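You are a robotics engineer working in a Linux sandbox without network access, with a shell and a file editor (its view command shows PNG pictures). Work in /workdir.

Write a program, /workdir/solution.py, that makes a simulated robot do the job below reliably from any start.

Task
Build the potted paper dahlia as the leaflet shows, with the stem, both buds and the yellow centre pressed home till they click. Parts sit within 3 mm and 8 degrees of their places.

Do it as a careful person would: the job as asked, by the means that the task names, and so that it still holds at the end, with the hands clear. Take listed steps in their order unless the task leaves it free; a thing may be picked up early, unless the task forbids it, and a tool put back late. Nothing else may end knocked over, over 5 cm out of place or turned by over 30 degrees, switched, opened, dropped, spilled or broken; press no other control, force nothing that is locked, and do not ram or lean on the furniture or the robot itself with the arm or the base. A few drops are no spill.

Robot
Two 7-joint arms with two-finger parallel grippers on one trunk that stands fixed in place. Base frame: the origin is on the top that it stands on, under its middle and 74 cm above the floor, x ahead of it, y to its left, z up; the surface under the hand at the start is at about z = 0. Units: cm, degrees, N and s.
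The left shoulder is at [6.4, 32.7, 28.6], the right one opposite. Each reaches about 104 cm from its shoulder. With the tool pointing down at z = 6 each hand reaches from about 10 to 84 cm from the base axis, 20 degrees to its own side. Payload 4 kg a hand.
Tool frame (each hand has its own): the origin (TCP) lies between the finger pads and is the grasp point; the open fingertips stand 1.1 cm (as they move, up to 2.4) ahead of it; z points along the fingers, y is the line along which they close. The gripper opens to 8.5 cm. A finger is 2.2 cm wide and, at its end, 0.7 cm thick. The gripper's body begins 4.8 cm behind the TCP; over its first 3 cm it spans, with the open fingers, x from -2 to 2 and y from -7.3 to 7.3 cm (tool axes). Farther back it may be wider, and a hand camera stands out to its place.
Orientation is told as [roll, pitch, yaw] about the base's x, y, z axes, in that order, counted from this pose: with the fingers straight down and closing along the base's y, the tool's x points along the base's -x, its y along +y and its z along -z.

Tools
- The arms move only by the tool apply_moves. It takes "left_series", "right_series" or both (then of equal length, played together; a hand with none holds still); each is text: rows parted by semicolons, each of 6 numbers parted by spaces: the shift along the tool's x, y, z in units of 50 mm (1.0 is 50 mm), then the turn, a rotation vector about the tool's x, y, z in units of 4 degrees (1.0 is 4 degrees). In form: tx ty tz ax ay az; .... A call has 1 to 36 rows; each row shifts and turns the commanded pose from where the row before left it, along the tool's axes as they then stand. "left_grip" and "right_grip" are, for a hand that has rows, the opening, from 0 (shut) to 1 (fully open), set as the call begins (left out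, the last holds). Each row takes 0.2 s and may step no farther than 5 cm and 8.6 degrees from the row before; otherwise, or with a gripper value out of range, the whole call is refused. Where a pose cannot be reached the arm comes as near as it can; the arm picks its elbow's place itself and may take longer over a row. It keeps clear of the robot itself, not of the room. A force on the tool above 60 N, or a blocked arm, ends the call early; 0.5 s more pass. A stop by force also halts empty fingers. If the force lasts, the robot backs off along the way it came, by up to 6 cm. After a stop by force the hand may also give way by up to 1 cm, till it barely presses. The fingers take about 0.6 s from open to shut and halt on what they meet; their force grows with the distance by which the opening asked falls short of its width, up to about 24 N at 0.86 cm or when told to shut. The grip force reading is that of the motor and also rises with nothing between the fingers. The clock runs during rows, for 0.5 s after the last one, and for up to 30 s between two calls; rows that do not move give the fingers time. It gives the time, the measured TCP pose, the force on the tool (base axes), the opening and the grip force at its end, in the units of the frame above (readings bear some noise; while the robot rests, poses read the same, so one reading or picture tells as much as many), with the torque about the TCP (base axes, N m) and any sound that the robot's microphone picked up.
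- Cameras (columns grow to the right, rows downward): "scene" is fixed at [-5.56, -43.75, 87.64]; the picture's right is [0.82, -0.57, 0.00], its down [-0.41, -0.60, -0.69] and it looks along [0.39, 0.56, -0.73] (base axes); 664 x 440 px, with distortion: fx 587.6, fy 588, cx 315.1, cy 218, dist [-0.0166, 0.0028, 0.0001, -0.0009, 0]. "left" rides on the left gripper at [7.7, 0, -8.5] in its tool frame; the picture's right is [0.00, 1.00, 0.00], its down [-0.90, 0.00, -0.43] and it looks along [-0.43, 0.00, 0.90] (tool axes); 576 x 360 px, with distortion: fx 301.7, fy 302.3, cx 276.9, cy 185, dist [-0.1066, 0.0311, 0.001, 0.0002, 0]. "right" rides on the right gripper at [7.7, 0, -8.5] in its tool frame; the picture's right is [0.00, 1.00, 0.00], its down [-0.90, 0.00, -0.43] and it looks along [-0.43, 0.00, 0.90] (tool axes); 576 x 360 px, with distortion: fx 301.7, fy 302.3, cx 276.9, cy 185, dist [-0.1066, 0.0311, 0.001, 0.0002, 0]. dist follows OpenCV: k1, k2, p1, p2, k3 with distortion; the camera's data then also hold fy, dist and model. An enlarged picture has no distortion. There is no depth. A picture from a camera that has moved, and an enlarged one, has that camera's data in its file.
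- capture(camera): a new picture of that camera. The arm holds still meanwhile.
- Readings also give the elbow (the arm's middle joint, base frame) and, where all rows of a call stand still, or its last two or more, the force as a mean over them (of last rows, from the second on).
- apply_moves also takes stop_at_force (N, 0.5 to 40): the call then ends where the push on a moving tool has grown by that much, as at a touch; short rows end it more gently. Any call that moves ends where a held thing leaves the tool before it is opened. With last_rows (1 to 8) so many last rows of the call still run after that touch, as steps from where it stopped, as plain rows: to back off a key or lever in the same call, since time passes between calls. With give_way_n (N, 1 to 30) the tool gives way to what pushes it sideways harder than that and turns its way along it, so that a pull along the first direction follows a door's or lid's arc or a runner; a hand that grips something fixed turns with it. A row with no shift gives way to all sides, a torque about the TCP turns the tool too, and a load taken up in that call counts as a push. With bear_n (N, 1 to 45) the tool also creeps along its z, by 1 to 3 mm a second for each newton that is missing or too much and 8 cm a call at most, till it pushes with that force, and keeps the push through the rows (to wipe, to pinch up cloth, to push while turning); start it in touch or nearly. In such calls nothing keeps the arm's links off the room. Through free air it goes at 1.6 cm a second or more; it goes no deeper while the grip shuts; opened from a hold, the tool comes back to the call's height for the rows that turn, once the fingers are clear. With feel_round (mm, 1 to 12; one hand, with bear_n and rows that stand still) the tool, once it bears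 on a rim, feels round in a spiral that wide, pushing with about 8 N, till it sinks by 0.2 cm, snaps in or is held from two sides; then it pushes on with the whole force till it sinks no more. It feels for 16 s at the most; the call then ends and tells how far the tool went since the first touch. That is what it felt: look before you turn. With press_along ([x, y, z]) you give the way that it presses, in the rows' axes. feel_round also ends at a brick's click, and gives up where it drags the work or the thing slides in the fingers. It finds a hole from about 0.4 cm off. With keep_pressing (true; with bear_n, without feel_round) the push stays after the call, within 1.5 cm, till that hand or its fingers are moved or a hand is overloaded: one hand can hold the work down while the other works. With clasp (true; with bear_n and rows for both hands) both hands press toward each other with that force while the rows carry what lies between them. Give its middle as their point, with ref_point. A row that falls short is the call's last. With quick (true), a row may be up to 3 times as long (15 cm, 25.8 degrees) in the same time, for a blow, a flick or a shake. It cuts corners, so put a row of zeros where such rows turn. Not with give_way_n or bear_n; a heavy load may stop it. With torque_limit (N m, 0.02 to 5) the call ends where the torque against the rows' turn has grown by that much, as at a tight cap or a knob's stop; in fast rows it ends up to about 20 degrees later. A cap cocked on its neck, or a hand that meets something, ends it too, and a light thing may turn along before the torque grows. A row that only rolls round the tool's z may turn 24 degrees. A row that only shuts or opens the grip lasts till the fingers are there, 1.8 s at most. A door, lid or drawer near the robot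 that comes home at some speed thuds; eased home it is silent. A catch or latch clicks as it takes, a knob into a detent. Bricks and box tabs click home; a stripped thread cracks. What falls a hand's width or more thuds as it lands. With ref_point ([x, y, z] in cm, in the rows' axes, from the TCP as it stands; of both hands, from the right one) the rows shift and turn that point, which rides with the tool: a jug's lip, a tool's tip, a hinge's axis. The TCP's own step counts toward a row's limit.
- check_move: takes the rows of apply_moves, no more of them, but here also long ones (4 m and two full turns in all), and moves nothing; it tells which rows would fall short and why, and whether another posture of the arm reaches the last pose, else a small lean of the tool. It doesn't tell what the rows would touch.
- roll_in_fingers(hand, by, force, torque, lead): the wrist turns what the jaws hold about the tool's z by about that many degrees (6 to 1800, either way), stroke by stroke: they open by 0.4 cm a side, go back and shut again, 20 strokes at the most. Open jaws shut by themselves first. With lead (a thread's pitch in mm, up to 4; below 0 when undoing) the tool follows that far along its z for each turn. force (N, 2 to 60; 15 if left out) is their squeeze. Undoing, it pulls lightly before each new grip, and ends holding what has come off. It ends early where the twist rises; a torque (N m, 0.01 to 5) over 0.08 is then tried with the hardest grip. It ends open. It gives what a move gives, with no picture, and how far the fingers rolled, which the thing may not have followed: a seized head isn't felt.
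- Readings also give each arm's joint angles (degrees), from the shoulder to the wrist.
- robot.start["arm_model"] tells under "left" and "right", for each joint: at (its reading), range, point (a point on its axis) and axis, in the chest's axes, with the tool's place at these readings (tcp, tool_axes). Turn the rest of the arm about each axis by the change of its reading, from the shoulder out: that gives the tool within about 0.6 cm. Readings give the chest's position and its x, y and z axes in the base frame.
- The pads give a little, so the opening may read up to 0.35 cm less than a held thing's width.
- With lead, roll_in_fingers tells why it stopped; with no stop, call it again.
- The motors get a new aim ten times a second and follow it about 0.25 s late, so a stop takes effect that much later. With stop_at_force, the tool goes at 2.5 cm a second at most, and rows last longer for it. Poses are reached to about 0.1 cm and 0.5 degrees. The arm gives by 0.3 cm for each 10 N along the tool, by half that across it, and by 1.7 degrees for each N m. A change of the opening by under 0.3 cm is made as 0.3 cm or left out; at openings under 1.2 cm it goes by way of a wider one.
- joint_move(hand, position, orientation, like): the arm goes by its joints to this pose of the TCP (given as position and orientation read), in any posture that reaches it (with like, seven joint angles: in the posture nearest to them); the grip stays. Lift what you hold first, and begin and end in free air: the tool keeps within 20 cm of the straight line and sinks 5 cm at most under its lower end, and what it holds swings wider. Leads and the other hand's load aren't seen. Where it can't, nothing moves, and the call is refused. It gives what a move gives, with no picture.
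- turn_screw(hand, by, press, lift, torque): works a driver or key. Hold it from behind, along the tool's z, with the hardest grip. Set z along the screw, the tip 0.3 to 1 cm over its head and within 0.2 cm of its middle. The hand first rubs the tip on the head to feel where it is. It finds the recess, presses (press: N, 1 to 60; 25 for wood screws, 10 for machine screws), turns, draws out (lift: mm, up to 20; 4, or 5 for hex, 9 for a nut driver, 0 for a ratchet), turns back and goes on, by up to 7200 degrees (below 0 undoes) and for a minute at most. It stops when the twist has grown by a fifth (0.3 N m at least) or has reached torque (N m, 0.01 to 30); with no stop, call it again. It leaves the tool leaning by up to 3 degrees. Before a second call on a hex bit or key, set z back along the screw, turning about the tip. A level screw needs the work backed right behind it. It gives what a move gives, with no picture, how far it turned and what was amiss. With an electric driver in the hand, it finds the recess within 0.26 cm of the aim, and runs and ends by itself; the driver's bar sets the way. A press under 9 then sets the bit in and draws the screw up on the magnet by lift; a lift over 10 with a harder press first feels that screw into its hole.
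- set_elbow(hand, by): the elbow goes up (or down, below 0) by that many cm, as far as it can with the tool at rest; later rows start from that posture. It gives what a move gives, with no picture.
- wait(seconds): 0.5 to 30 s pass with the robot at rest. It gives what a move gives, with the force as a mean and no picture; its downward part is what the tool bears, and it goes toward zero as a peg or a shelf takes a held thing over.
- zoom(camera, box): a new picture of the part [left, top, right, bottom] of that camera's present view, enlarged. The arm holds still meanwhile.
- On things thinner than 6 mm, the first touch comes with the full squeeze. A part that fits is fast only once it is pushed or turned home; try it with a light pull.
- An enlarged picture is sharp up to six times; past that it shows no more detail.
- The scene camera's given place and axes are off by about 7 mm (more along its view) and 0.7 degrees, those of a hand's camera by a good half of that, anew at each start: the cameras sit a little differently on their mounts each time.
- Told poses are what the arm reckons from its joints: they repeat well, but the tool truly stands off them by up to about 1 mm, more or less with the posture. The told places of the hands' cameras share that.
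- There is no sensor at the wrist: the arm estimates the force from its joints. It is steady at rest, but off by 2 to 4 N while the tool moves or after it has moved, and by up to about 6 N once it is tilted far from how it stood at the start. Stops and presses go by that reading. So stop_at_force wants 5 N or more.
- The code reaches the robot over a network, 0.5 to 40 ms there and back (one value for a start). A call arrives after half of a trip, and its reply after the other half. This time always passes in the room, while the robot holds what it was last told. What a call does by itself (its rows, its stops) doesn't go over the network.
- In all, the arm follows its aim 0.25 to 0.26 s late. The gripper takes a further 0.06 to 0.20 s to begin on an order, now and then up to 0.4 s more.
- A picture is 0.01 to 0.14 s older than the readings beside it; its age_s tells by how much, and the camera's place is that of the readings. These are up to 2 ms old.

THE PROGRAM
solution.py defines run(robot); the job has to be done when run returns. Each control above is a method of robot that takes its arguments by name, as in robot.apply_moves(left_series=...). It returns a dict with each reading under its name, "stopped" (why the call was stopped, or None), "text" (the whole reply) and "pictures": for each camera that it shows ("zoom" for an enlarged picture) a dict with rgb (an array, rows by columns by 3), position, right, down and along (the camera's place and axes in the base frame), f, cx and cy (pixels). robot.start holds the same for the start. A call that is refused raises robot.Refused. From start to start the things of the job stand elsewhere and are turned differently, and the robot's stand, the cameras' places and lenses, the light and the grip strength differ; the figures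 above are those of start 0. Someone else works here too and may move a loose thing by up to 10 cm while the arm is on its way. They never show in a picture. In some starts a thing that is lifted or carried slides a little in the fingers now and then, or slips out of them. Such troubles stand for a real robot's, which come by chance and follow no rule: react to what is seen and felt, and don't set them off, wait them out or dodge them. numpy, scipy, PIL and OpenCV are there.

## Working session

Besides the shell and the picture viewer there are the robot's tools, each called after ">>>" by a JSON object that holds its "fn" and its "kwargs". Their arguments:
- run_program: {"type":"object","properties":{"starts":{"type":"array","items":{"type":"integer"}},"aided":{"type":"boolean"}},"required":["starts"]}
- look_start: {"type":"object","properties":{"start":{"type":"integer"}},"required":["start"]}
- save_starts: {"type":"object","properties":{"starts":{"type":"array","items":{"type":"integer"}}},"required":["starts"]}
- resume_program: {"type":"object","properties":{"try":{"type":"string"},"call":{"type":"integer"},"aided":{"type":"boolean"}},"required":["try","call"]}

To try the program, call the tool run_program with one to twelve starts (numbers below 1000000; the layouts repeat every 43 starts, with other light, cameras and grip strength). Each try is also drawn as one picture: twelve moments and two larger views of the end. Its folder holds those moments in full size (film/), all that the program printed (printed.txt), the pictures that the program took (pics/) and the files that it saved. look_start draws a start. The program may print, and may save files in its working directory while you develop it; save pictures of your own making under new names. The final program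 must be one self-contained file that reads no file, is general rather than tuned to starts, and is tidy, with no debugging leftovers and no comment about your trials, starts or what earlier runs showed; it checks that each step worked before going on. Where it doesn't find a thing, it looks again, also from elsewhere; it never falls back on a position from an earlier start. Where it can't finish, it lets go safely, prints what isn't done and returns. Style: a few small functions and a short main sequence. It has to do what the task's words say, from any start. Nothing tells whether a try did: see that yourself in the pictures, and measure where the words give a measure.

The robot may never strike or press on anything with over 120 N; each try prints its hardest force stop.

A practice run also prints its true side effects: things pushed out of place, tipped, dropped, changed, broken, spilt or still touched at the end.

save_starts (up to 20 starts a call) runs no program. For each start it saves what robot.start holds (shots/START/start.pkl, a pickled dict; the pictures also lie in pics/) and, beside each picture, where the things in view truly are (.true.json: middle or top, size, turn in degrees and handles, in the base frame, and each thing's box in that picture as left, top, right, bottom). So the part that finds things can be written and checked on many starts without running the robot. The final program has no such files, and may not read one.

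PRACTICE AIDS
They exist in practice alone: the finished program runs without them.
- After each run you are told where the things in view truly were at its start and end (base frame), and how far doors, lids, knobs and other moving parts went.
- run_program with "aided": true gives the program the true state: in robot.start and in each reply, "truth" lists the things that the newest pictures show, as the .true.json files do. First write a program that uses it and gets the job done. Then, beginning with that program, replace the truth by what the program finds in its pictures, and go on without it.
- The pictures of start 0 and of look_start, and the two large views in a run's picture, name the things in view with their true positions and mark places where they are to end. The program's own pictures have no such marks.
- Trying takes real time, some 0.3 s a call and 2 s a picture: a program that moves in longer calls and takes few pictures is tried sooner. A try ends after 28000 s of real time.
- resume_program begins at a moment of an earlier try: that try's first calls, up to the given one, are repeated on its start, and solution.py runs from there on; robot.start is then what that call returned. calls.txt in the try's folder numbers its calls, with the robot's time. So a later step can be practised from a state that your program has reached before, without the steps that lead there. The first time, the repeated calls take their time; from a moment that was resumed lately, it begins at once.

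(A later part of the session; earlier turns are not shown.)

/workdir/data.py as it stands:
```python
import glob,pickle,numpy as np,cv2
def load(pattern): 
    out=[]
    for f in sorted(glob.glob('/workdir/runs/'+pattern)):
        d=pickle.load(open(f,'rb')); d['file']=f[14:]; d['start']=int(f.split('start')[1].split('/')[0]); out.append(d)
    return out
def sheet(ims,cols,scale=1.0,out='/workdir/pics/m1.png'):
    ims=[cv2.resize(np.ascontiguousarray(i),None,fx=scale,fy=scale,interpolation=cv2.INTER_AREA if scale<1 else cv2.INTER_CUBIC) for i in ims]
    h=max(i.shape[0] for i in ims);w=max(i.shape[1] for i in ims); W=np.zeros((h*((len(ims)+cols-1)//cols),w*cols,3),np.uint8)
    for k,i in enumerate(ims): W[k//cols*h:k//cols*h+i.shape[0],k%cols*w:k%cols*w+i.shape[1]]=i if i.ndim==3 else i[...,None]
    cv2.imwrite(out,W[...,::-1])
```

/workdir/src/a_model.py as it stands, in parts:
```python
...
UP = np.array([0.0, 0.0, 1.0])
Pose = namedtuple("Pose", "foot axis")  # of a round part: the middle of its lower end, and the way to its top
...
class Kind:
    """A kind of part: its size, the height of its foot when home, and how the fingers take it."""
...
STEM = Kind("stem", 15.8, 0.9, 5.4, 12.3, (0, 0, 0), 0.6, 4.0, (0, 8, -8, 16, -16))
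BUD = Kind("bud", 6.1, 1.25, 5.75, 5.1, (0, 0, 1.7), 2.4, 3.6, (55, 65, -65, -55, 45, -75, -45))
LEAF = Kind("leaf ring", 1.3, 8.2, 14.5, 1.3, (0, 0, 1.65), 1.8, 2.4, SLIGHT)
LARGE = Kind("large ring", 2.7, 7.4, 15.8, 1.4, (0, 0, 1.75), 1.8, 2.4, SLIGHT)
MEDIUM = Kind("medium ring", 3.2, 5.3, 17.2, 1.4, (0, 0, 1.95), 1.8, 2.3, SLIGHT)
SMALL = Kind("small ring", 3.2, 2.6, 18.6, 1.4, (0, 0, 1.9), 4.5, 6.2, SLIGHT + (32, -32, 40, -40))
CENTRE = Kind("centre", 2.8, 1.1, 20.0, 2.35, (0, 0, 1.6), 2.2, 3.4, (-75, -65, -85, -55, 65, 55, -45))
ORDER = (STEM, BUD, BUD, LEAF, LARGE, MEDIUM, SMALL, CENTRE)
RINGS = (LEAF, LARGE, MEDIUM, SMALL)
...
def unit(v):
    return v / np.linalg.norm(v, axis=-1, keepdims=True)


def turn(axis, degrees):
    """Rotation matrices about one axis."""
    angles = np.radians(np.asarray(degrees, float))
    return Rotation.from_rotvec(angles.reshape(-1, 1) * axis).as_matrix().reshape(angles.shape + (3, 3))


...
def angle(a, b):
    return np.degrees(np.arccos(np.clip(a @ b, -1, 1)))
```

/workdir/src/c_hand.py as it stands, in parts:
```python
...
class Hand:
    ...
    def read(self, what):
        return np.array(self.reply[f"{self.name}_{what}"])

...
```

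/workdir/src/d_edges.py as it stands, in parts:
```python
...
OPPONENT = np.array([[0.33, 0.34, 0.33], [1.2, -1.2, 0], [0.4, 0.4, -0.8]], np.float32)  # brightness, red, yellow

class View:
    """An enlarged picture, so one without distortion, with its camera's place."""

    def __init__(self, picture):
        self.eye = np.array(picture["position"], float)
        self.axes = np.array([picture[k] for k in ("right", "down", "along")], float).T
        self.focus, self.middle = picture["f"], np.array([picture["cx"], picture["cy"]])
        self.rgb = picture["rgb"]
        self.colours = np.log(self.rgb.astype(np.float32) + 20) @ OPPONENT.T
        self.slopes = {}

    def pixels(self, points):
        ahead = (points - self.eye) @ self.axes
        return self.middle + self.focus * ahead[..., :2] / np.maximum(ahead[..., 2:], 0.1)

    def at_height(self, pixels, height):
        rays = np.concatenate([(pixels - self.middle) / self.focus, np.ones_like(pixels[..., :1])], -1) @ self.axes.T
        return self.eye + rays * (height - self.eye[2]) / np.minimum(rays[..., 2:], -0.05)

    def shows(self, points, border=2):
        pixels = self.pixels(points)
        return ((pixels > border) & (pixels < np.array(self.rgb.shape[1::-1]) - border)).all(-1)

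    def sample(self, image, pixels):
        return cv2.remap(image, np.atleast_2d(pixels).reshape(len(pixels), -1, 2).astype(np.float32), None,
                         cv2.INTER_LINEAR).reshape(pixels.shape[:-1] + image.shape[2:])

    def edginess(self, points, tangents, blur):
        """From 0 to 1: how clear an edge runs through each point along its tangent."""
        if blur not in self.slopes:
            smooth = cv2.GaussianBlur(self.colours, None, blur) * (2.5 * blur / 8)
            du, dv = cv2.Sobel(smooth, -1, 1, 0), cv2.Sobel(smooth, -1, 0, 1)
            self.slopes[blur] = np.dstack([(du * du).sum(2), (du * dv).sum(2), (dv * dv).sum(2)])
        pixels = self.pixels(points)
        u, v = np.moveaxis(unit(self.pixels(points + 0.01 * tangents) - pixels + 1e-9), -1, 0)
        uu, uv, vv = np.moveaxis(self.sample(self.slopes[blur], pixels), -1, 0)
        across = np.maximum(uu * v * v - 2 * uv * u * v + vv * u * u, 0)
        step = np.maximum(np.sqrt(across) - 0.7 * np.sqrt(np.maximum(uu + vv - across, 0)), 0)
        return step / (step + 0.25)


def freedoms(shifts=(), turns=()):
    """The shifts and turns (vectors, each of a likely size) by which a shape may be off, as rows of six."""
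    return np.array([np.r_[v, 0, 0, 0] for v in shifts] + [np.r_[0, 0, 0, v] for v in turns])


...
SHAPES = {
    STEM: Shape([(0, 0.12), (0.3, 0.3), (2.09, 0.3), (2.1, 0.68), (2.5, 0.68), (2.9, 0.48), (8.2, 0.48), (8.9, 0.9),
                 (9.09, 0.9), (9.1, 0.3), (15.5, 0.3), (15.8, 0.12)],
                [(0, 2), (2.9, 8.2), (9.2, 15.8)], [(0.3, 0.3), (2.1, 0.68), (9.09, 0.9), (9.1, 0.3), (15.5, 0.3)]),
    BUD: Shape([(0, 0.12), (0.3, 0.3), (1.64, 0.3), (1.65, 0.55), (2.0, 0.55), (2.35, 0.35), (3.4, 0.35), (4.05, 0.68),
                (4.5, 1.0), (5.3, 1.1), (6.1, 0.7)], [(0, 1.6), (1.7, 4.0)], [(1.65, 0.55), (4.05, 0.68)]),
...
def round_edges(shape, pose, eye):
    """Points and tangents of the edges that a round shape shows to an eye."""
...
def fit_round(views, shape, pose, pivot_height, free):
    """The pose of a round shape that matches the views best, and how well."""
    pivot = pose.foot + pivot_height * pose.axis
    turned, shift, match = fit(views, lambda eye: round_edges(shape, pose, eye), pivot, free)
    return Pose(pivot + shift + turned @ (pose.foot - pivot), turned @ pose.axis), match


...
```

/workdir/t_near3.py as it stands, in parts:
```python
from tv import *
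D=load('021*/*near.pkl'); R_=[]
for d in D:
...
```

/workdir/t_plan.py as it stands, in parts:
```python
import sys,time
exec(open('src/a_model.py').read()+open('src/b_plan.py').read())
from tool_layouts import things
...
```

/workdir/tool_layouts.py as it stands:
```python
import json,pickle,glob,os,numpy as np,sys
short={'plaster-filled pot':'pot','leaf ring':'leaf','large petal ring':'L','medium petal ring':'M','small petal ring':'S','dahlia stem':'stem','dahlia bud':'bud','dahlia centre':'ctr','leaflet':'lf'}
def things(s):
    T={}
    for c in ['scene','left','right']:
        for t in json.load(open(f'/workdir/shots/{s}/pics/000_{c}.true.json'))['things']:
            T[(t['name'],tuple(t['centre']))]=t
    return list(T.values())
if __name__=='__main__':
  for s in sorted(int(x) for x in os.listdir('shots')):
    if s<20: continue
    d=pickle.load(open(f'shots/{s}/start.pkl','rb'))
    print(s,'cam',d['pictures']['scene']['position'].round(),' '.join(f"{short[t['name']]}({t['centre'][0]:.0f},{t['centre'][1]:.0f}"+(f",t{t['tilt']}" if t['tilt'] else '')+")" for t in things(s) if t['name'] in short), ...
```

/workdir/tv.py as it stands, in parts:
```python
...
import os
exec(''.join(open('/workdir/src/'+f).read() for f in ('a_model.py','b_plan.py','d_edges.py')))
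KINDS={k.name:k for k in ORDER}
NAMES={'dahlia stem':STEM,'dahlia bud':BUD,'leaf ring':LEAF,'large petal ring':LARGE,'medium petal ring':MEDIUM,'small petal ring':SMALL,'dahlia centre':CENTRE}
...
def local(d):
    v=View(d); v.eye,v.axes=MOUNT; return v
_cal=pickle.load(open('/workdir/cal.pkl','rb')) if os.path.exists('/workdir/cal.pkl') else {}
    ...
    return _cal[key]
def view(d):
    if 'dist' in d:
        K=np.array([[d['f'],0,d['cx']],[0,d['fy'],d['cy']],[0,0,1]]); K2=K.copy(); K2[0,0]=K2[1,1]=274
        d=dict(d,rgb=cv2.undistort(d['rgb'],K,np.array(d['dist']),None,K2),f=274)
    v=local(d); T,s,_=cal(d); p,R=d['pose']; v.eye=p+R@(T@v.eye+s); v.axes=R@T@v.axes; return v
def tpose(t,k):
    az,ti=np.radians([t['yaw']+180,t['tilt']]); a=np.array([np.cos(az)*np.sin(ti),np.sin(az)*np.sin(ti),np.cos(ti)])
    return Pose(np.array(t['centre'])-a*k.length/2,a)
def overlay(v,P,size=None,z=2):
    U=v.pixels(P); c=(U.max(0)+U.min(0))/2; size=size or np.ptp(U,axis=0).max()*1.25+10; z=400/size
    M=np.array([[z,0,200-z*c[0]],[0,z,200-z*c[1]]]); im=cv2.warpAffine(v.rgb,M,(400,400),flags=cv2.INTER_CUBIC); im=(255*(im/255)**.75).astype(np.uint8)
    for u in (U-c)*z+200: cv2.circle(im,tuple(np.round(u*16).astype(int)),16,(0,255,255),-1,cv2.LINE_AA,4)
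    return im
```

View /workdir/pics/m1.png

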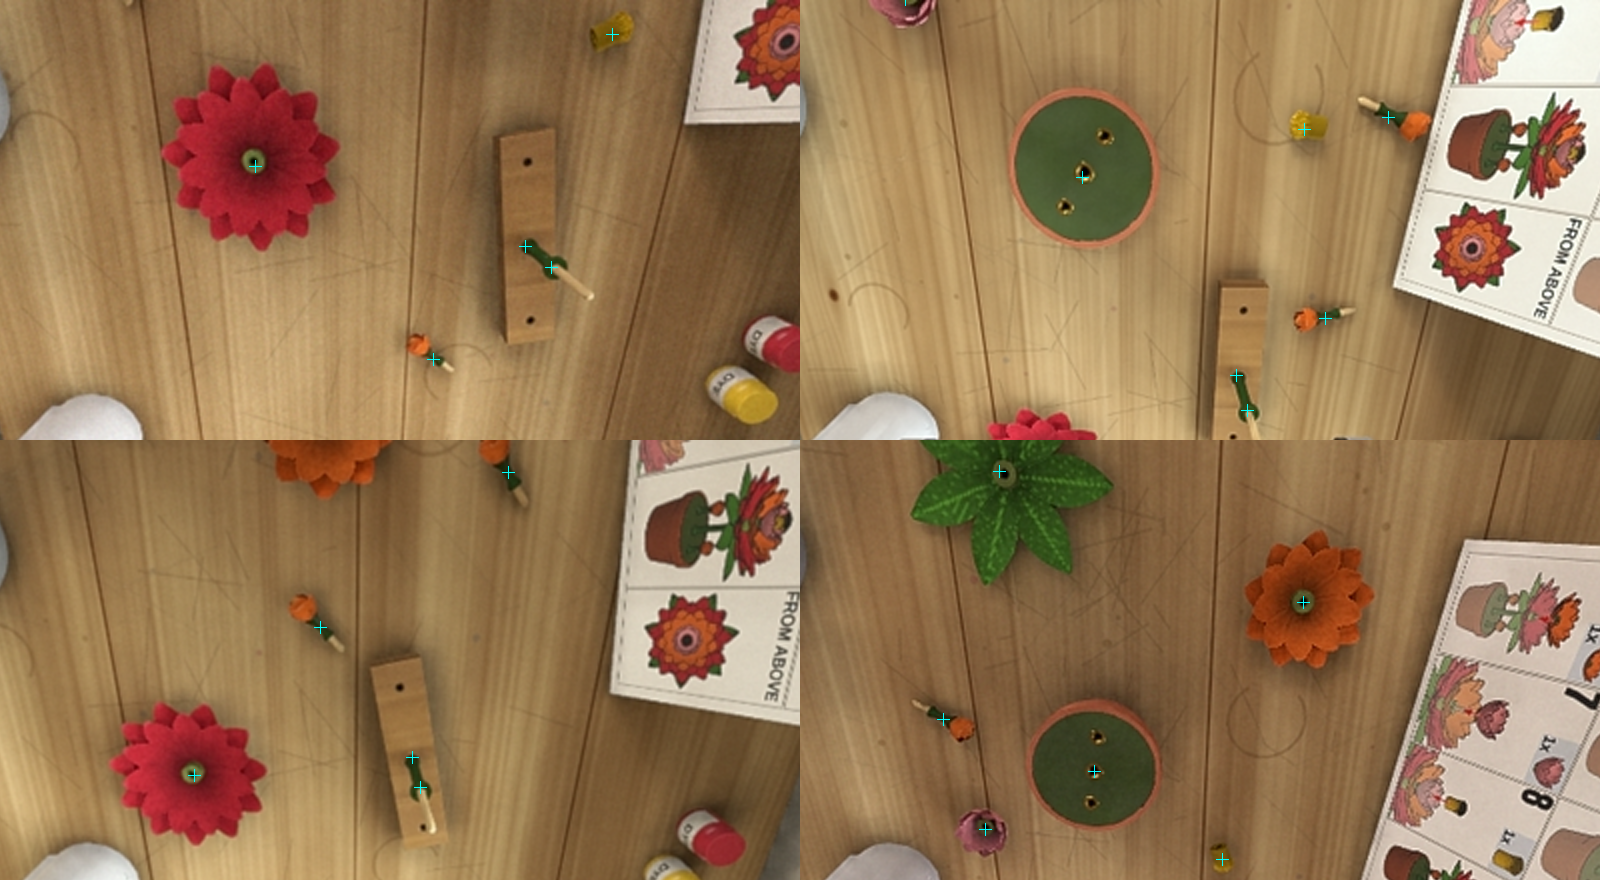

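```bash
cd /workdir && python3 - <<'EOF'
import re
s=open('src/a_model.py').read()
s=s.replace('''ORDER = (STEM''','''POT = Kind("pot", 7.5, 5.65, 0, 0, (), 0, 0, ())
ORDER = (STEM''')
open('src/a_model.py','w').write(s)
EOF
cat > src/e_find.py <<'EOF'
# ---------------------------------------------------------------- finding things by their colours

# A colour is a patch in the plane of the logarithms of red/green and green/blue, counted from the wood's: x, y, radius.
WOOD, CLAY, PAPER = (0, 0, 0.16), (0.22, -0.04, 0.14), (-0.19, -0.32, 0.16)
RED, ORANGE, PINK, YELLOW = (1.15, -0.6, 0.5), (0.6, 0.55, 0.4), (0.32, -0.39, 0.24), (0.03, 1.2, 0.55)
LEAFY, MOSS, GREEN = (-0.7, 0.58, 0.22), (-0.34, 0.13, 0.14), (-0.58, 0.35, 0.45)

# Each mark of a part: a colour, the stretch of its axis and the level radii round that where it shows, and how much.
MARKS = {
    STEM: [(GREEN, (2.7, 8.8), (0, 0.2), 1), (WOOD, (11, 15), (0, 0), 0.8), (WOOD, (-1, 1), (0, 0.3), 0.8),
           (WOOD, (4, 7), (2, 2), 0.7)],
    BUD: [(ORANGE, (5.2, 5.2), (0.2, 0.8), 1), (GREEN, (2.1, 3.9), (0, 0.1), 1), (WOOD, (0, 4), (2, 2.5), 0.6)],
    CENTRE: [(YELLOW, (1.4, 1.4), (0.3, 0.9), 1), (WOOD, (1.4, 1.4), (2.1, 2.5), 0.7)],
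    LEAF: [(LEAFY, (0.7, 0.7), (1.5, 5), 1), (MOSS, (1.3, 1.3), (0.5, 0.7), 0.3), (WOOD, (0, 0), (8.5, 9), 0.5)],
    LARGE: [(RED, (1.2, 1.2), (1.5, 6), 1), (GREEN, (1.4, 1.4), (0.4, 0.7), 0.8), (WOOD, (1, 1), (8, 9), 0.5)],
    MEDIUM: [(ORANGE, (1.4, 1.4), (1.5, 4.5), 1), (GREEN, (1.4, 1.4), (0.4, 0.7), 0.8), (WOOD, (1, 1), (6, 7), 0.5)],
    SMALL: [(PINK, (1.5, 2.4), (1.4, 2.2), 1), (WOOD, (1.6, 1.6), (3.2, 3.6), 0.7)],
    POT: [(MOSS, (7.4, 7.4), (2, 4.9), 1), (CLAY, (7.5, 7.5), (5.4, 5.4), 0.8), (WOOD, (3, 3), (8, 9), 0.5)]}
# How each part may rest on the table: the height of its foot and the tilt of its axis.
RESTS = {STEM: [(0.7, 0), (0.3, 86)], BUD: [(0.27, 79)], CENTRE: [(0.87, 84)]}
TABLE = np.stack(np.meshgrid(np.arange(-24, 76, 0.4), np.arange(-72, 72, 0.4), 0), -1).reshape(-1, 3)


def shares(views, colour, points):
    """For each set of points, the share that has this colour, and the share that is in view."""
    hits = seen = 0
    for view in views:
        shown = view.shows(points)
        hits, seen = hits + (view.sample(view.mask(colour), view.pixels(points)) * shown).mean(-1), seen + shown.mean(-1)
    return hits / np.maximum(seen, 1e-3), seen


def likeness(views, marks, places, yaws):
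    """From 0 to 1, for each place and yaw, how well the colours agree with marks (colour, points, wanted share)."""
    score = 1
    for colour, points, wanted in marks:
        share, seen = shares(views, colour, places[:, None, None] + points @ turn(UP, yaws).swapaxes(1, 2))
        score = score * np.minimum(share / wanted, 1 + share / 20) * np.minimum(seen / 0.6, 1)
    return score


def sightings(view, kind, rests=None):
    """The (score, pose) of each thing in a view that looks like this kind of part, the best first."""
    found = []
    spiral = np.linspace(0, 1, 24)[:, None]
    for height, tilt in rests or RESTS.get(kind, [(0, 0)]):
        foot, axis = height * UP, turn(Y, tilt) @ UP
        marks = [(colour, foot + np.interp(spiral, (0, 1), along) * axis
                  + np.interp(spiral, (0, 1), radii) * (turn(UP, 137.5 * np.arange(24)) @ X), wanted)
                 for colour, along, radii, wanted in MARKS[kind]]
        key = marks[0][1].mean(0)
        marks = [(colour, points - key, wanted) for colour, points, wanted in marks]
        places = TABLE + key[2] * UP
        places = places[view.shows(places)]
        places = places[shares([view], marks[0][0], places[:, None] + marks[0][1][::4])[0] > 0.5]
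        yaws = np.arange(0, 360, 10 if tilt and kind is not CENTRE else 360)
        places = places[likeness([view], marks[-1:], places, yaws[:1])[:, 0] > 0.5]
        score = likeness([view], marks, places, yaws)
        while score.size and score.max() > 0.3:
            i, j = np.unravel_index(score.argmax(), score.shape)
            near = np.linalg.norm(places - places[i], axis=1) < 2.5
            middle = places[near & (score[:, j] > 0.9 * score[i, j])].mean(0)
            found.append((score[i, j], Pose(middle + turn(UP, yaws[j]) @ (foot - key), turn(UP, yaws[j]) @ axis)))
            score[near] = 0
    return sorted(found, key=lambda sighting: -sighting[0])
EOF
python3 - <<'EOF'
s=open('/workdir/src/d_edges.py').read()
old=s[s.index('class View'):s.index('    def pixels')]
new='''class View:
    """An enlarged picture, so one without distortion, with its camera's place and the tint of the wood in it."""

    def __init__(self, picture, eye, axes, wood):
        self.eye, self.axes, self.wood = eye, axes, wood
        self.focus, self.middle = picture["f"], np.array([picture["cx"], picture["cy"]])
        self.rgb = picture["rgb"].astype(np.float32)
        self.colours = np.log(self.rgb + 20) @ OPPONENT.T
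        self.tints = -np.diff(np.log(cv2.GaussianBlur(self.rgb, None, 0.7) + 8))
        self.slopes = {}

    def mask(self, colour):
        return (np.linalg.norm(self.tints - self.wood - colour[:2], axis=-1) < colour[2]).astype(np.float32)

'''
s=s.replace(old,new)
old=s[s.index('    def at_height'):s.index('    def shows')]
s=s.replace(old,'')
old=s[s.index('    def sample'):s.index('    def edginess')]
s=s.replace(old,'''    def sample(self, image, pixels):
        flat = np.resize(pixels.astype(np.float32), (pixels.size // 2048 + 1, 1024, 2))
        values = cv2.remap(image, flat, None, cv2.INTER_LINEAR).reshape((-1,) + image.shape[2:])
        return values[:pixels.size // 2].reshape(pixels.shape[:-1] + image.shape[2:])

''')
open('/workdir/src/d_edges.py','w').write(s)
s=open('/workdir/tv.py').read()
s=s.replace("'d_edges.py')","'d_edges.py','e_find.py')").replace("    v=View(d); v.eye,v.axes=MOUNT; return v","    return View(d,*MOUNT,np.array([.2,.37]))")
s=s.replace("def view(d):","_wood={}\ndef view(d):").replace("v.axes=R@T@v.axes; return v","""v.axes=R@T@v.axes
    key=(d['file'].split('/')[0],d['hand'])
    if key not in _wood:
        _wood[key]=0; w=view([f for f in load(key[0]+'/*survey.pkl') if f['hand']==d['hand']][0]); P=TABLE[::7]; P=P[w.shows(P)&(P[:,0]>10)&(P[:,0]<55)]; _wood[key]=np.median(w.sample(w.tints,w.pixels(P)),0)
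    v.wood=_wood[key]; return v""").replace("im=(255*(im/255)**.75)","im=(255*np.clip(im/255,0,1)**.75)")
open('/workdir/tv.py','w').write(s)
EOF
cat > t_find.py <<'EOF'
from tv import *
import time,sys
NAMES['plaster-filled pot']=POT
def truths(st):
    T={}
    for f in glob.glob(f'shots/{st%43}/*.true.json')+glob.glob(f'shots/{st%43}/pics/*.true.json'):
        pass
    return T
D=load(sys.argv[1] if len(sys.argv)>1 else '02[12]*/*survey.pkl'); by={}
for d in D: by.setdefault(d['file'].split('/')[0],[]).append(d)
stat={}; t0=time.time()
for run,ds in by.items():
    T={}
    for d in ds:
        for t in d['truth']:
            if t['name'] in NAMES: T[(t['name'],round(t['centre'][0]),round(t['centre'][1]))]=t
    V=[view(d) for d in ds]
    for name,k in NAMES.items():
        S=sorted([(s,p,i) for i,v in enumerate(V) for s,p in sightings(v,k)],key=lambda a:-a[0]); used=set()
        for t in T.values():
            if t['name']!=name: continue
            hit=[(j,s,p) for j,(s,p,i) in enumerate(S) if np.linalg.norm((p.foot+p.axis*k.length/2-t['centre'])[:2])<2.5]
            used|={h[0] for h in hit}
            if not hit: print('MISS',run,name,t['centre']); continue
            j,s,p=hit[0]; stat.setdefault(name,[]).append((s,np.linalg.norm((p.foot+p.axis*k.length/2-t['centre'])[:2]),angle(p.axis,tpose(t,k).axis) if t['tilt']<80 else 0))
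        for j,(s,p,i) in enumerate(S):
            if j not in used: print('FALSE',run,i,name,round(s,2),p.foot.round(1),p.axis.round(1))
for n,a in stat.items(): a=np.array(a); print(n,len(a),'score min/med',a[:,0].min().round(2),np.median(a[:,0]).round(2),'err med/max',np.median(a[:,1]).round(2),a[:,1].max().round(2),'ang',a[:,2].max().round())
print((time.time()-t0)/len(D),'s per view')
EOF
python3 t_find.py 2>&1 | tail -60
```

```text
FALSE 022_start53 1 leaf ring 0.35 [22.  45.7  0. ] [0. 0. 1.]
FALSE 022_start53 0 small petal ring 0.66 [58.4 69.6  0. ] [0. 0. 1.]
FALSE 022_start53 3 dahlia centre 0.75 [ 69.3 -31.3   0.9] [1.  0.  0.1]
FALSE 022_start53 2 dahlia centre 0.66 [ 69.3 -34.4   0.9] [1.  0.  0.1]
FALSE 022_start53 3 dahlia centre 0.55 [ 66.5 -31.8   0.9] [1.  0.  0.1]
FALSE 022_start53 1 dahlia centre 0.48 [62.2 43.2  0.9] [1.  0.  0.1]
FALSE 022_start53 2 dahlia centre 0.45 [ 67.2 -32.6   0.9] [1.  0.  0.1]
FALSE 022_start53 2 dahlia centre 0.43 [ 66.6 -34.    0.9] [1.  0.  0.1]
FALSE 022_start53 0 dahlia centre 0.41 [67.8 42.2  0.9] [1.  0.  0.1]
FALSE 022_start54 3 dahlia stem 0.8 [ 34.4 -29.6   0.7] [0. 0. 1.]
FALSE 022_start54 0 dahlia stem 0.67 [26.3 26.1  0.7] [0. 0. 1.]
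FALSE 022_start54 0 dahlia stem 0.66 [37.2 29.   0.7] [0. 0. 1.]
FALSE 022_start54 1 dahlia stem 0.57 [39.4 39.   0.3] [-1.  -0.2  0.1]
FALSE 022_start54 0 dahlia stem 0.55 [21.8 31.7  0.3] [ 0.9 -0.5  0.1]
FALSE 022_start54 0 dahlia stem 0.55 [39.2 39.1  0.3] [-1.  -0.2  0.1]
FALSE 022_start54 1 dahlia stem 0.55 [24.6 39.2  0.3] [ 0.2 -1.   0.1]
FALSE 022_start54 1 dahlia stem 0.54 [21.4 30.6  0.3] [ 0.9 -0.3  0.1]
FALSE 022_start54 0 dahlia stem 0.54 [26.2 23.5  0.3] [0.9 0.5 0.1]
FALSE 022_start54 1 dahlia stem 0.53 [40.9 29.2  0.3] [-0.6  0.8  0.1]
FALSE 022_start54 0 dahlia stem 0.52 [23.2 39.4  0.3] [ 0.3 -0.9  0.1]
FALSE 022_start54 0 dahlia stem 0.52 [21.  34.4  0.3] [0.9 0.3 0.1]
FALSE 022_start54 1 dahlia stem 0.51 [21.2 34.   0.3] [0.9 0.3 0.1]
FALSE 022_start54 1 dahlia stem 0.51 [34.6 42.   0.3] [ 0.2 -1.   0.1]
FALSE 022_start54 0 dahlia stem 0.51 [25.2 32.   0.7] [0. 0. 1.]
FALSE 022_start54 0 dahlia stem 0.5 [40.9 29.   0.3] [-0.6  0.8  0.1]
FALSE 022_start54 3 dahlia stem 0.49 [ 64.1 -61.2   0.3] [-0.2  1.   0.1]
FALSE 022_start54 0 dahlia stem 0.48 [34.9 41.9  0.3] [ 0.2 -1.   0.1]
FALSE 022_start54 0 dahlia stem 0.48 [34.7 22.2  0.3] [0.2 1.  0.1]
FALSE 022_start54 1 dahlia stem 0.46 [32.9 42.6  0.3] [-0.6 -0.8  0.1]
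FALSE 022_start54 0 dahlia stem 0.46 [34.4 40.4  0.3] [-0.9 -0.3  0.1]
FALSE 022_start54 0 dahlia stem 0.46 [14.8 10.2  0.3] [1.  0.2 0.1]
FALSE 022_start54 3 dahlia stem 0.45 [ 60.2 -49.9   0.3] [ 0.9 -0.5  0.1]
FALSE 022_start54 3 dahlia stem 0.43 [ 60.4 -49.6   0.7] [0. 0. 1.]
FALSE 022_start54 0 dahlia stem 0.43 [16.4 -0.2  0.3] [1.  0.2 0.1]
FALSE 022_start54 2 dahlia stem 0.42 [25.2 -1.1  0.3] [-0.9  0.5  0.1]
FALSE 022_start54 1 dahlia stem 0.42 [39.  25.8  0.3] [-0.2  1.   0.1]
FALSE 022_start54 1 dahlia stem 0.37 [24.6 25.2  0.3] [0.2 1.  0.1]
FALSE 022_start54 1 dahlia stem 0.35 [40.7 27.3  0.3] [-1.   0.   0.1]
FALSE 022_start54 0 dahlia stem 0.34 [30.4  2.2  0.3] [-1.  -0.2  0.1]
FALSE 022_start54 0 dahlia stem 0.33 [29.6  1.8  0.3] [-0.3  0.9  0.1]
FALSE 022_start54 2 dahlia stem 0.32 [30.   2.6  0.3] [-1.  -0.2  0.1]
FALSE 022_start54 1 dahlia stem 0.31 [23.6 27.8  0.3] [ 1.  -0.2  0.1]
FALSE 022_start54 3 dahlia stem 0.3 [ 58.8 -52.8   0.7] [0. 0. 1.]
FALSE 022_start54 0 leaf ring 0.53 [32.  36.9  0. ] [0. 0. 1.]
FALSE 022_start54 0 leaf ring 0.36 [28.4 36.3  0. ] [0. 0. 1.]
FALSE 022_start54 0 small petal ring 0.63 [58. 70.  0.] [0. 0. 1.]
FALSE 022_start54 3 dahlia centre 0.78 [ 69.2 -31.4   0.9] [1.  0.  0.1]
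FALSE 022_start54 2 dahlia centre 0.62 [ 69.1 -34.4   0.9] [1.  0.  0.1]
FALSE 022_start54 1 dahlia centre 0.54 [61.6 43.6  0.9] [1.  0.  0.1]
FALSE 022_start54 3 dahlia centre 0.54 [ 66.6 -32.2   0.9] [1.  0.  0.1]
FALSE 022_start54 2 dahlia centre 0.46 [ 66.4 -33.4   0.9] [1.  0.  0.1]
dahlia stem 24 score min/med 0.36 1.13 err med/max 0.64 1.6 ang 0.0
dahlia bud 48 score min/med 0.83 0.99 err med/max 0.31 0.65 ang 11.0
leaf ring 24 score min/med 0.99 1.07 err med/max 0.52 1.18 ang 0.0
large petal ring 24 score min/med 0.96 1.07 err med/max 0.25 0.74 ang 0.0
medium petal ring 24 score min/med 0.6 1.01 err med/max 0.35 0.7 ang 0.0
small petal ring 24 score min/med 1.0 1.04 err med/max 0.32 0.79 ang 0.0
dahlia centre 24 score min/med 0.94 1.02 err med/max 0.26 0.72 ang 0.0
plaster-filled pot 24 score min/med 0.93 1.01 err med/max 0.22 0.44 ang 0.0
0.6374328806996346 s per view
```

```bash
cd /workdir && sed -i "s/if j not in used: print/if j not in used and s>.7: print/" t_find.py && sed -i "s/            j,s,p=hit\[0\]; /            j,s,p=hit[0]\n            if s<.85: print('WEAK',run,name,round(s,2),t['centre'],[(round(h[1],2),S[h[0]][2]) for h in hit])\n            /" t_find.py && python3 t_find.py 2>&1 | cut -c1-110 | sort | awk '{k=$1" "$4" "$5; if (n[k]++<7) print}'
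```

```text
0.6098790292938551 s per view
FALSE 021_start1 1 dahlia stem 0.94 [44.8 44.4  0.7] [0. 0. 1.]
FALSE 021_start1 1 dahlia stem 1.0 [49.3 32.9  0.7] [0. 0. 1.]
FALSE 021_start1 1 dahlia stem 1.05 [40.8 41.7  0.7] [0. 0. 1.]
FALSE 021_start1 1 dahlia stem 1.07 [44.  32.2  0.7] [0. 0. 1.]
FALSE 021_start10 0 dahlia stem 0.76 [42.  -1.6  0.7] [0. 0. 1.]
FALSE 021_start10 1 dahlia stem 0.97 [26.4 46.2  0.7] [0. 0. 1.]
FALSE 021_start10 1 dahlia stem 1.02 [26.  33.6  0.7] [0. 0. 1.]
FALSE 021_start10 3 dahlia centre 0.71 [ 68.3 -31.5   0.9] [1.  0.  0.1]
FALSE 021_start20 1 dahlia centre 0.78 [66.6 29.   0.9] [1.  0.  0.1]
FALSE 021_start22 0 small petal ring 0.71 [62.8 69.8  0. ] [0. 0. 1.]
FALSE 021_start26 3 dahlia centre 0.78 [ 65.8 -26.    0.9] [1.  0.  0.1]
FALSE 021_start26 3 dahlia centre 0.86 [ 69.8 -25.8   0.9] [1.  0.  0.1]
FALSE 021_start36 0 small petal ring 0.75 [62.8 64.4  0. ] [0. 0. 1.]
FALSE 021_start36 3 dahlia centre 0.73 [ 74.2 -37.2   0.9] [1.  0.  0.1]
FALSE 021_start37 2 dahlia centre 0.74 [ 68.9 -28.9   0.9] [1.  0.  0.1]
FALSE 021_start37 3 dahlia centre 0.89 [ 69.1 -26.3   0.9] [1.  0.  0.1]
FALSE 021_start7 1 small petal ring 0.71 [63.4 65.   0. ] [0. 0. 1.]
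WEAK 021_start10 dahlia stem 0.36 [39.1, -15.6, 8.6] [(np.float64(0.36), 2)]
WEAK 021_start26 dahlia stem 0.41 [35.7, -9.4, 8.6] [(np.float64(0.41), 2)]
WEAK 021_start26 medium petal ring 0.79 [31.9, 26.2, 1.6] [(np.float64(0.79), 0), (np.float64(0.43), 1)]
WEAK 021_start41 medium petal ring 0.61 [34.0, 24.7, 1.6] [(np.float64(0.61), 0)]
WEAK 022_start43 dahlia stem 0.42 [48.8, -11.9, 8.6] [(np.float64(0.42), 2)]
WEAK 022_start51 dahlia bud 0.83 [46.8, -11.3, 0.8] [(np.float64(0.83), 2)]
WEAK 022_start52 medium petal ring 0.6 [34.2, 25.9, 1.6] [(np.float64(0.6), 0)]
WEAK 022_start53 dahlia stem 0.37 [39.1, -15.6, 8.6] [(np.float64(0.37), 2)]
dahlia bud 48 score min/med 0.83 0.99 err med/max 0.31 0.65 ang 11.0
dahlia centre 24 score min/med 0.94 1.02 err med/max 0.26 0.72 ang 0.0
dahlia stem 24 score min/med 0.36 1.13 err med/max 0.64 1.6 ang 0.0
large petal ring 24 score min/med 0.96 1.07 err med/max 0.25 0.74 ang 0.0
leaf ring 24 score min/med 0.99 1.07 err med/max 0.52 1.18 ang 0.0
medium petal ring 24 score min/med 0.6 1.01 err med/max 0.35 0.7 ang 0.0
plaster-filled pot 24 score min/med 0.93 1.01 err med/max 0.22 0.44 ang 0.0
small petal ring 24 score min/med 1.0 1.04 err med/max 0.32 0.79 ang 0.0
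```

```bash
cd /workdir && python3 - <<'EOF'
s=open('src/e_find.py').read()
old=s[s.index('    STEM: [(GREEN'):s.index('    BUD: [(ORANGE')]
s=s.replace(old,'''    STEM: [(GREEN, (2.4, 9), (0, 0.2), 1), (WOOD, (12.5, 15.5), (0, 0), 0.9), (WOOD, (-3, 0), (0, 0), 0.5),
           (WOOD, (6, 9), (1.7, 1.7), 0.8), (WOOD, (2, 5), (1.7, 1.7), 0.8), (WOOD, (4, 7), (3, 4), 0.8)],
''')
s=s.replace("RESTS = {STEM: [(0.7, 0), (0.3, 86)]","RESTS = {STEM: [(0.7, 0)]")
open('src/e_find.py','w').write(s)
EOF
python3 t_find.py 2>&1 | cut -c1-130 | grep stem; python3 - <<'EOF'
import sys; sys.path.insert(0,'/workdir')
from tv import *
D=load('022_start52/*survey.pkl')[:2]+load('022_start53/*survey.pkl')[2:]
sheet([d['rgb'] for d in D],2)
EOF
```

```text
FALSE 021_start1 1 dahlia stem 0.79 [44.2 32.   0.7] [0. 0. 1.]
WEAK 021_start10 dahlia stem 0.43 [39.1, -15.6, 8.6] [(np.float64(0.43), 2)]
FALSE 021_start10 1 dahlia stem 0.77 [26.1 33.7  0.7] [0. 0. 1.]
FALSE 021_start10 1 dahlia stem 0.71 [30.4 43.4  0.7] [0. 0. 1.]
FALSE 021_start2 2 dahlia stem 0.87 [31.5 -6.5  0.7] [0. 0. 1.]
FALSE 021_start2 1 dahlia stem 0.78 [25.5 32.5  0.7] [0. 0. 1.]
FALSE 021_start2 1 dahlia stem 0.74 [31.4 41.2  0.7] [0. 0. 1.]
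FALSE 021_start22 1 dahlia stem 0.73 [28.2 41.2  0.7] [0. 0. 1.]
WEAK 021_start26 dahlia stem 0.63 [35.7, -9.4, 8.6] [(np.float64(0.63), 2)]
FALSE 021_start3 2 dahlia stem 0.78 [27.2 -2.   0.7] [0. 0. 1.]
FALSE 021_start3 0 dahlia stem 0.7 [28.5  8.4  0.7] [0. 0. 1.]
WEAK 021_start36 dahlia stem 0.71 [42.5, -20.0, 8.6] [(np.float64(0.71), 2)]
FALSE 021_start37 1 dahlia stem 1.13 [28.8 30.8  0.7] [0. 0. 1.]
FALSE 021_start41 0 dahlia stem 1.06 [35.4 -3.2  0.7] [0. 0. 1.]
FALSE 021_start41 0 dahlia stem 0.87 [43.2  6.   0.7] [0. 0. 1.]
FALSE 021_start41 1 dahlia stem 0.75 [28.8 37.6  0.7] [0. 0. 1.]
FALSE 021_start41 1 dahlia stem 0.73 [34.8 40.   0.7] [0. 0. 1.]
FALSE 021_start5 3 dahlia stem 0.73 [ 37.4 -41.6   0.7] [0. 0. 1.]
WEAK 022_start43 dahlia stem 0.42 [48.8, -11.9, 8.6] [(np.float64(0.42), 2)]
FALSE 022_start44 1 dahlia stem 0.77 [44.1 32.3  0.7] [0. 0. 1.]
FALSE 022_start45 2 dahlia stem 0.78 [31.3 -6.3  0.7] [0. 0. 1.]
FALSE 022_start45 1 dahlia stem 0.74 [25.5 32.5  0.7] [0. 0. 1.]
FALSE 022_start45 1 dahlia stem 0.73 [31.2 41.2  0.7] [0. 0. 1.]
FALSE 022_start46 2 dahlia stem 0.82 [27.2 -1.6  0.7] [0. 0. 1.]
FALSE 022_start46 0 dahlia stem 0.81 [27.2 -1.6  0.7] [0. 0. 1.]
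FALSE 022_start47 0 dahlia stem 1.0 [38.  -2.8  0.7] [0. 0. 1.]
FALSE 022_start47 2 dahlia stem 0.93 [37.9 -2.7  0.7] [0. 0. 1.]
FALSE 022_start47 1 dahlia stem 0.75 [30.8 28.8  0.7] [0. 0. 1.]
FALSE 022_start48 3 dahlia stem 0.79 [ 37.2 -41.6   0.7] [0. 0. 1.]
FALSE 022_start49 1 dahlia stem 0.82 [26.8 31.6  0.7] [0. 0. 1.]
FALSE 022_start50 1 dahlia stem 0.75 [23.4 37.2  0.7] [0. 0. 1.]
FALSE 022_start51 1 dahlia stem 0.78 [38.  36.4  0.7] [0. 0. 1.]
MISS 022_start53 dahlia stem [39.1, -15.6, 8.6]
FALSE 022_start53 1 dahlia stem 0.74 [26.1 33.7  0.7] [0. 0. 1.]
FALSE 022_start54 3 dahlia stem 1.2 [ 34.4 -29.6   0.7] [0. 0. 1.]
dahlia stem 23 score min/med 0.42 1.13 err med/max 0.5 0.8 ang 0.0
```

View /workdir/pics/m1.png

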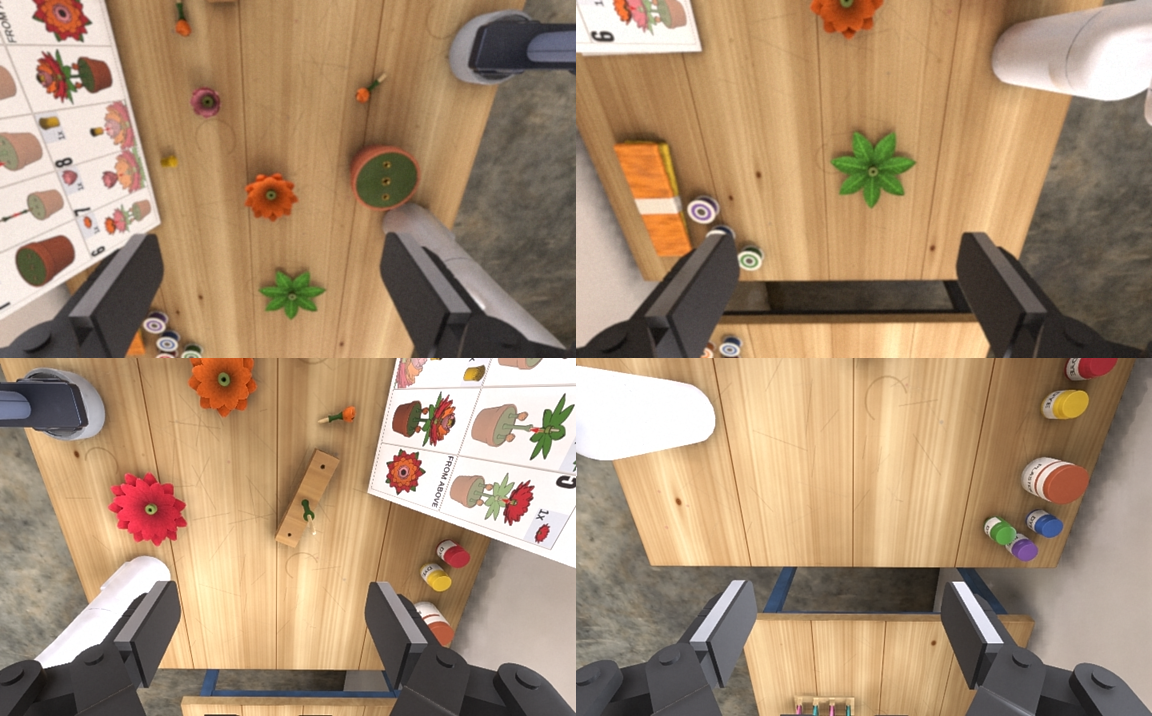

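```bash
cd /workdir && cat t_plan.py; python3 - <<'EOF'
import pickle,glob
for s in (0,1,7,44):
    d=pickle.load(open(f'/workdir/shots/{s}/start.pkl','rb')); print(s,{k:(p['f'],p['cx'],p['cy'],p.get('dist')) for k,p in d['pictures'].items() if k!='scene'})
print([k for k in d])
EOF
cat runs/018_start0/solution.py | sed -n '/^def run/,$p' | head -50
```

```text
import sys,time
exec(open('src/a_model.py').read()+open('src/b_plan.py').read())
from tool_layouts import things
NAMES={'dahlia stem':STEM,'dahlia bud':BUD,'leaf ring':LEAF,'large petal ring':LARGE,'medium petal ring':MEDIUM,'small petal ring':SMALL,'dahlia centre':CENTRE}
def tpose(t,k):
    az,ti=np.radians([t['yaw']+180,t['tilt']]); a=np.array([np.cos(az)*np.sin(ti),np.sin(az)*np.sin(ti),np.cos(ti)])
    return Pose(np.array(t['centre'])-a*k.length/2,a)
def layout(s):
    T=things(s); pot=[t for t in T if 'pot' in t['name']][0]; c=np.array(pot['centre'])*[1,1,0]; u=turn(UP,pot['yaw'])@X
    parts=[(NAMES[t['name']],tpose(t,NAMES[t['name']])) for t in T if t['name'] in NAMES]
    parts.sort(key=lambda p:ORDER.index(p[0]))
    fixed=[];blk=[]
    for t in T:
        if t['name']=='leaflet': b=turn(UP,t['yaw']+90)@X; fixed+=leaflet_posts(np.array(t['centre'])-9.65*b,b)
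        if t['name']=='drilled block': blk=block_posts(np.array(t['centre']),turn(UP,t['yaw'])@X)
    built=[(*c[:2],POT_RADIUS,0,POT_TOP)]; out=[]; sg=[1,-1]; flower=[]
    for i,(k,p) in enumerate(parts):
        oth=[q for kk,pp in parts[i+1:] for q in part_posts(kk,pp)]
        posts=fixed+built+oth+blk
        best=None
        for sock in (sg if k is BUD else [0]):
            r=plan_transfer(k,p,[Pose(c+u*3*sock+UP*k.seat,UP)],posts+flower,posts+(flower if k is BUD else []))
            if best is None or r[0]<best[0]: best=(*r,sock)
        if not np.isfinite(best[0]):
            g=[x[0] for x in plan_grasps(k,p,fixed+built[:1]+oth+blk)]
            out.append(f'{k.name}:NONE@{p.foot[:2].round()}early={min(g+[99]):.0f}')
        else:
            lean=np.degrees(np.arctan2(-best[1].axis[0],-best[1].axis[2]))
            out.append(f"{k.name[:3]}:{'RL'[best[2].side>0]}{lean:.0f}/{best[0]:.0f}")
        if k is BUD: sg.remove(best[3]); built+=[(*(c+u*3*best[3])[:2],1.25,7.5,11.9)]
        if k is STEM: flower+= [(*c[:2],0.6,7.5,21.3)]
        if k in RINGS: flower+=[(*c[:2],k.radius,k.seat,k.seat+k.length)]
    print(s,c[:2],' '.join(out),flush=True)
if __name__=='__main__':
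    t0=time.time()
    for s in range(43): layout(s)
    print(time.time()-t0)
0 {'right': (301.7, 276.9, 185.0, array([-0.1066,  0.0311,  0.001 ,  0.0002,  0.    ])), 'left': (301.7, 276.9, 185.0, array([-0.1066,  0.0311,  0.001 ,  0.0002,  0.    ]))}
1 {'right': (301.7, 276.9, 185.0, array([-0.1066,  0.0311,  0.001 ,  0.0002,  0.    ])), 'left': (301.7, 276.9, 185.0, array([-0.1066,  0.0311,  0.001 ,  0.0002,  0.    ]))}
7 {'right': (301.7, 276.9, 185.0, array([-0.1066,  0.0311,  0.001 ,  0.0002,  0.    ])), 'left': (301.7, 276.9, 185.0, array([-0.1066,  0.0311,  0.001 ,  0.0002,  0.    ]))}
44 {'right': (301.7, 276.9, 185.0, array([-0.1066,  0.0311,  0.001 ,  0.0002,  0.    ])), 'left': (301.7, 276.9, 185.0, array([-0.1066,  0.0311,  0.001 ,  0.0002,  0.    ]))}
['stopped', 'text', 'time_s', 'left_position', 'left_orientation', 'left_wrist_force', 'left_moment', 'left_finger_gap', 'left_finger_force', 'left_joint angles', 'left_elbow', 'right_position', 'right_orientation', 'right_wrist_force', 'right_moment', 'right_finger_gap', 'right_finger_force', 'right_joint angles', 'right_elbow', 'chest position', 'chest axes', 'pictures', 'arm_model']
def run(robot):
    st={'last':robot.start}
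    L=Arm(robot,'left',st); A=Arm(robot,'right',st)
    Rl=ori(0,-45,-90); jgo(L,look_pose([41.1,15.5,23],Rl,34),Rl)
    a=axis(25,84); g=np.array([53.3,4.4,1.0])+a*0.95
    R=tool_for(a,-UP,80)@FLIP; off=np.array([-0.45,0,1.6]); p=g-R@off
    jgo(A,p+[-8,0,28],R); A.go(p+[0,0,8],R,grip=0.45)
    d=snap(A,g-a,220,'s0'); show(d,'centre')
    A.go(p,R,stop_at_force=6)
    d=A.grip(0); brief(d,'right')
    d=snap(A,g-a,220,'s1'); show(d,'centre')
    A.go(p+[-8,0,28],R)
    d=snap(A,g-a+[-8,0,28],220,'s2'); show(d,'centre')
    top=np.array([41.1,15.5,21.3])
    R=tool_for(UP,axis(70,90),80)@FLIP; g=top+[0,0,2.35]; p=g-R@off
    jgo(A,p+[0,0,10],R); A.go(p+[0,0,1.5],R)
    d=snap(A,top+[0,0,1.5],200,'s3'); show(d,'centre'); t=tr(d,'centre')[0]
    p=p+[41.1-t['centre'][0],15.5-t['centre'][1],0];A.go(p+[0,0,1],R)
    d=snap(L,top+[0,0,1.5],100,'s4'); show(d,'centre')
    d=A.go(p-[0,0,1.6],R,stop_at_force=5); brief(d,'right')
    d=snap(L,top+[0,0,1.5],100,'s5'); show(d,'centre')
    for f in (8,12,16,20,25):
        d=A.play(Z*8,bear_n=f,press_along=[float(v) for v in R.T@-UP]); brief(d,'right'); show(d,'centre')
        if 'heard' in d: break
    d=snap(L,top+[0,0,1.5],100,'s6'); show(d,'centre'); show(d,'ring')
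    d=A.play(Z*8,bear_n=1,press_along=[float(v) for v in R.T@-UP]); brief(d,'right');A.cmd=A.pose()
    d=A.grip(0.4); brief(d,'right')
    A.cmd=A.pose(); A.go(A.cmd[0]+[0,0,10])
    d=snap(L,top+[0,0,1.5],100,'s7'); show(d,'centre'); show(d,'ring')
    R=ori(0,0,20); jgo(A,top+[0,0,10],R); A.go(top+[0,0,5.5],R,grip=0)
    d=A.go(top+[0,0,2],R,stop_at_force=5); brief(d,'right'); show(d,'centre')
    for f in (8,12,16,20,25,30):
        d=A.play(Z*8,bear_n=f); brief(d,'right'); show(d,'centre')
        if 'heard' in d: break
    d=A.play(Z*8,bear_n=1); brief(d,'right');A.cmd=A.pose()
    A.go(A.cmd[0]+[0,0,8])
    d=snap(L,top+[0,0,0],200,'s8'); show(d,'centre'); show(d,'ring'); show(d,'stem')
```

```bash
cd /workdir && cat > t_shape.py <<'EOF'
from tv import *
D=load('021*/*near.pkl'); ims=[]
def rect(v,p,k,W=800,H=300,z=110):
    # picture on the plane through the axis that faces the camera, with a grid in cm
    n=unit(np.cross(p.axis,p.foot+p.axis*k.length/2-v.eye)); s,r=np.meshgrid(np.arange(W)/z-.5,(np.arange(H)-H/2)/z)
    U=v.pixels(p.foot+s[...,None]*p.axis+r[...,None]*n).astype(np.float32); im=cv2.remap(v.rgb,U,None,cv2.INTER_CUBIC); im=(255*np.clip(im/255,0,1)**.7).astype(np.uint8)
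    for a in np.arange(0,7,.5): cv2.line(im,(int((a+.5)*z),0),(int((a+.5)*z),25 if a%1==0 else 12),(0,0,255))
    P=round_edges(SHAPES[k],p,v.eye)[0]; m=np.cross(n,p.axis); ray=P-v.eye; Q=v.eye+ray*(((p.foot-v.eye)@m)/(ray@m))[:,None]-p.foot
    for a,b in zip(Q@p.axis,Q@n): cv2.circle(im,(int((a+.5)*z),int(H/2+b*z)),1,(0,255,255),-1)
    cv2.putText(im,'view %.0f'%angle(p.axis,unit(v.eye-p.foot-p.axis*k.length/2)),(5,290),0,.5,(0,0,0)); return im
for k in (BUD,CENTRE):
    n=0
    for d in D:
        if d['kind']!=k.name or d['thing']['tilt']==80: continue
        v=view(d); p0=tpose(d['thing'],k)
        best=max((fit_round([v],SHAPES[k],Pose(p0.foot+p0.axis*k.length/2-a*k.length/2,a),k.length/2,freedoms([.25*X,.25*Y,.05*UP],[(6 if k is BUD else 20)*UP])) for a in turn(UP,[0] if k is BUD else np.arange(0,360,45))@p0.axis),key=lambda f:f[1])
        ims.append(rect(v,best[0],k,W=800 if k is BUD else 400)); n+=1
        if n==(4 if k is BUD else 8): break
ims=ims[:4]+[np.hstack(ims[i:i+2]) for i in range(4,12,2)]
sheet(ims,2)
EOF
python3 t_shape.py
```

```text
(no output)
```

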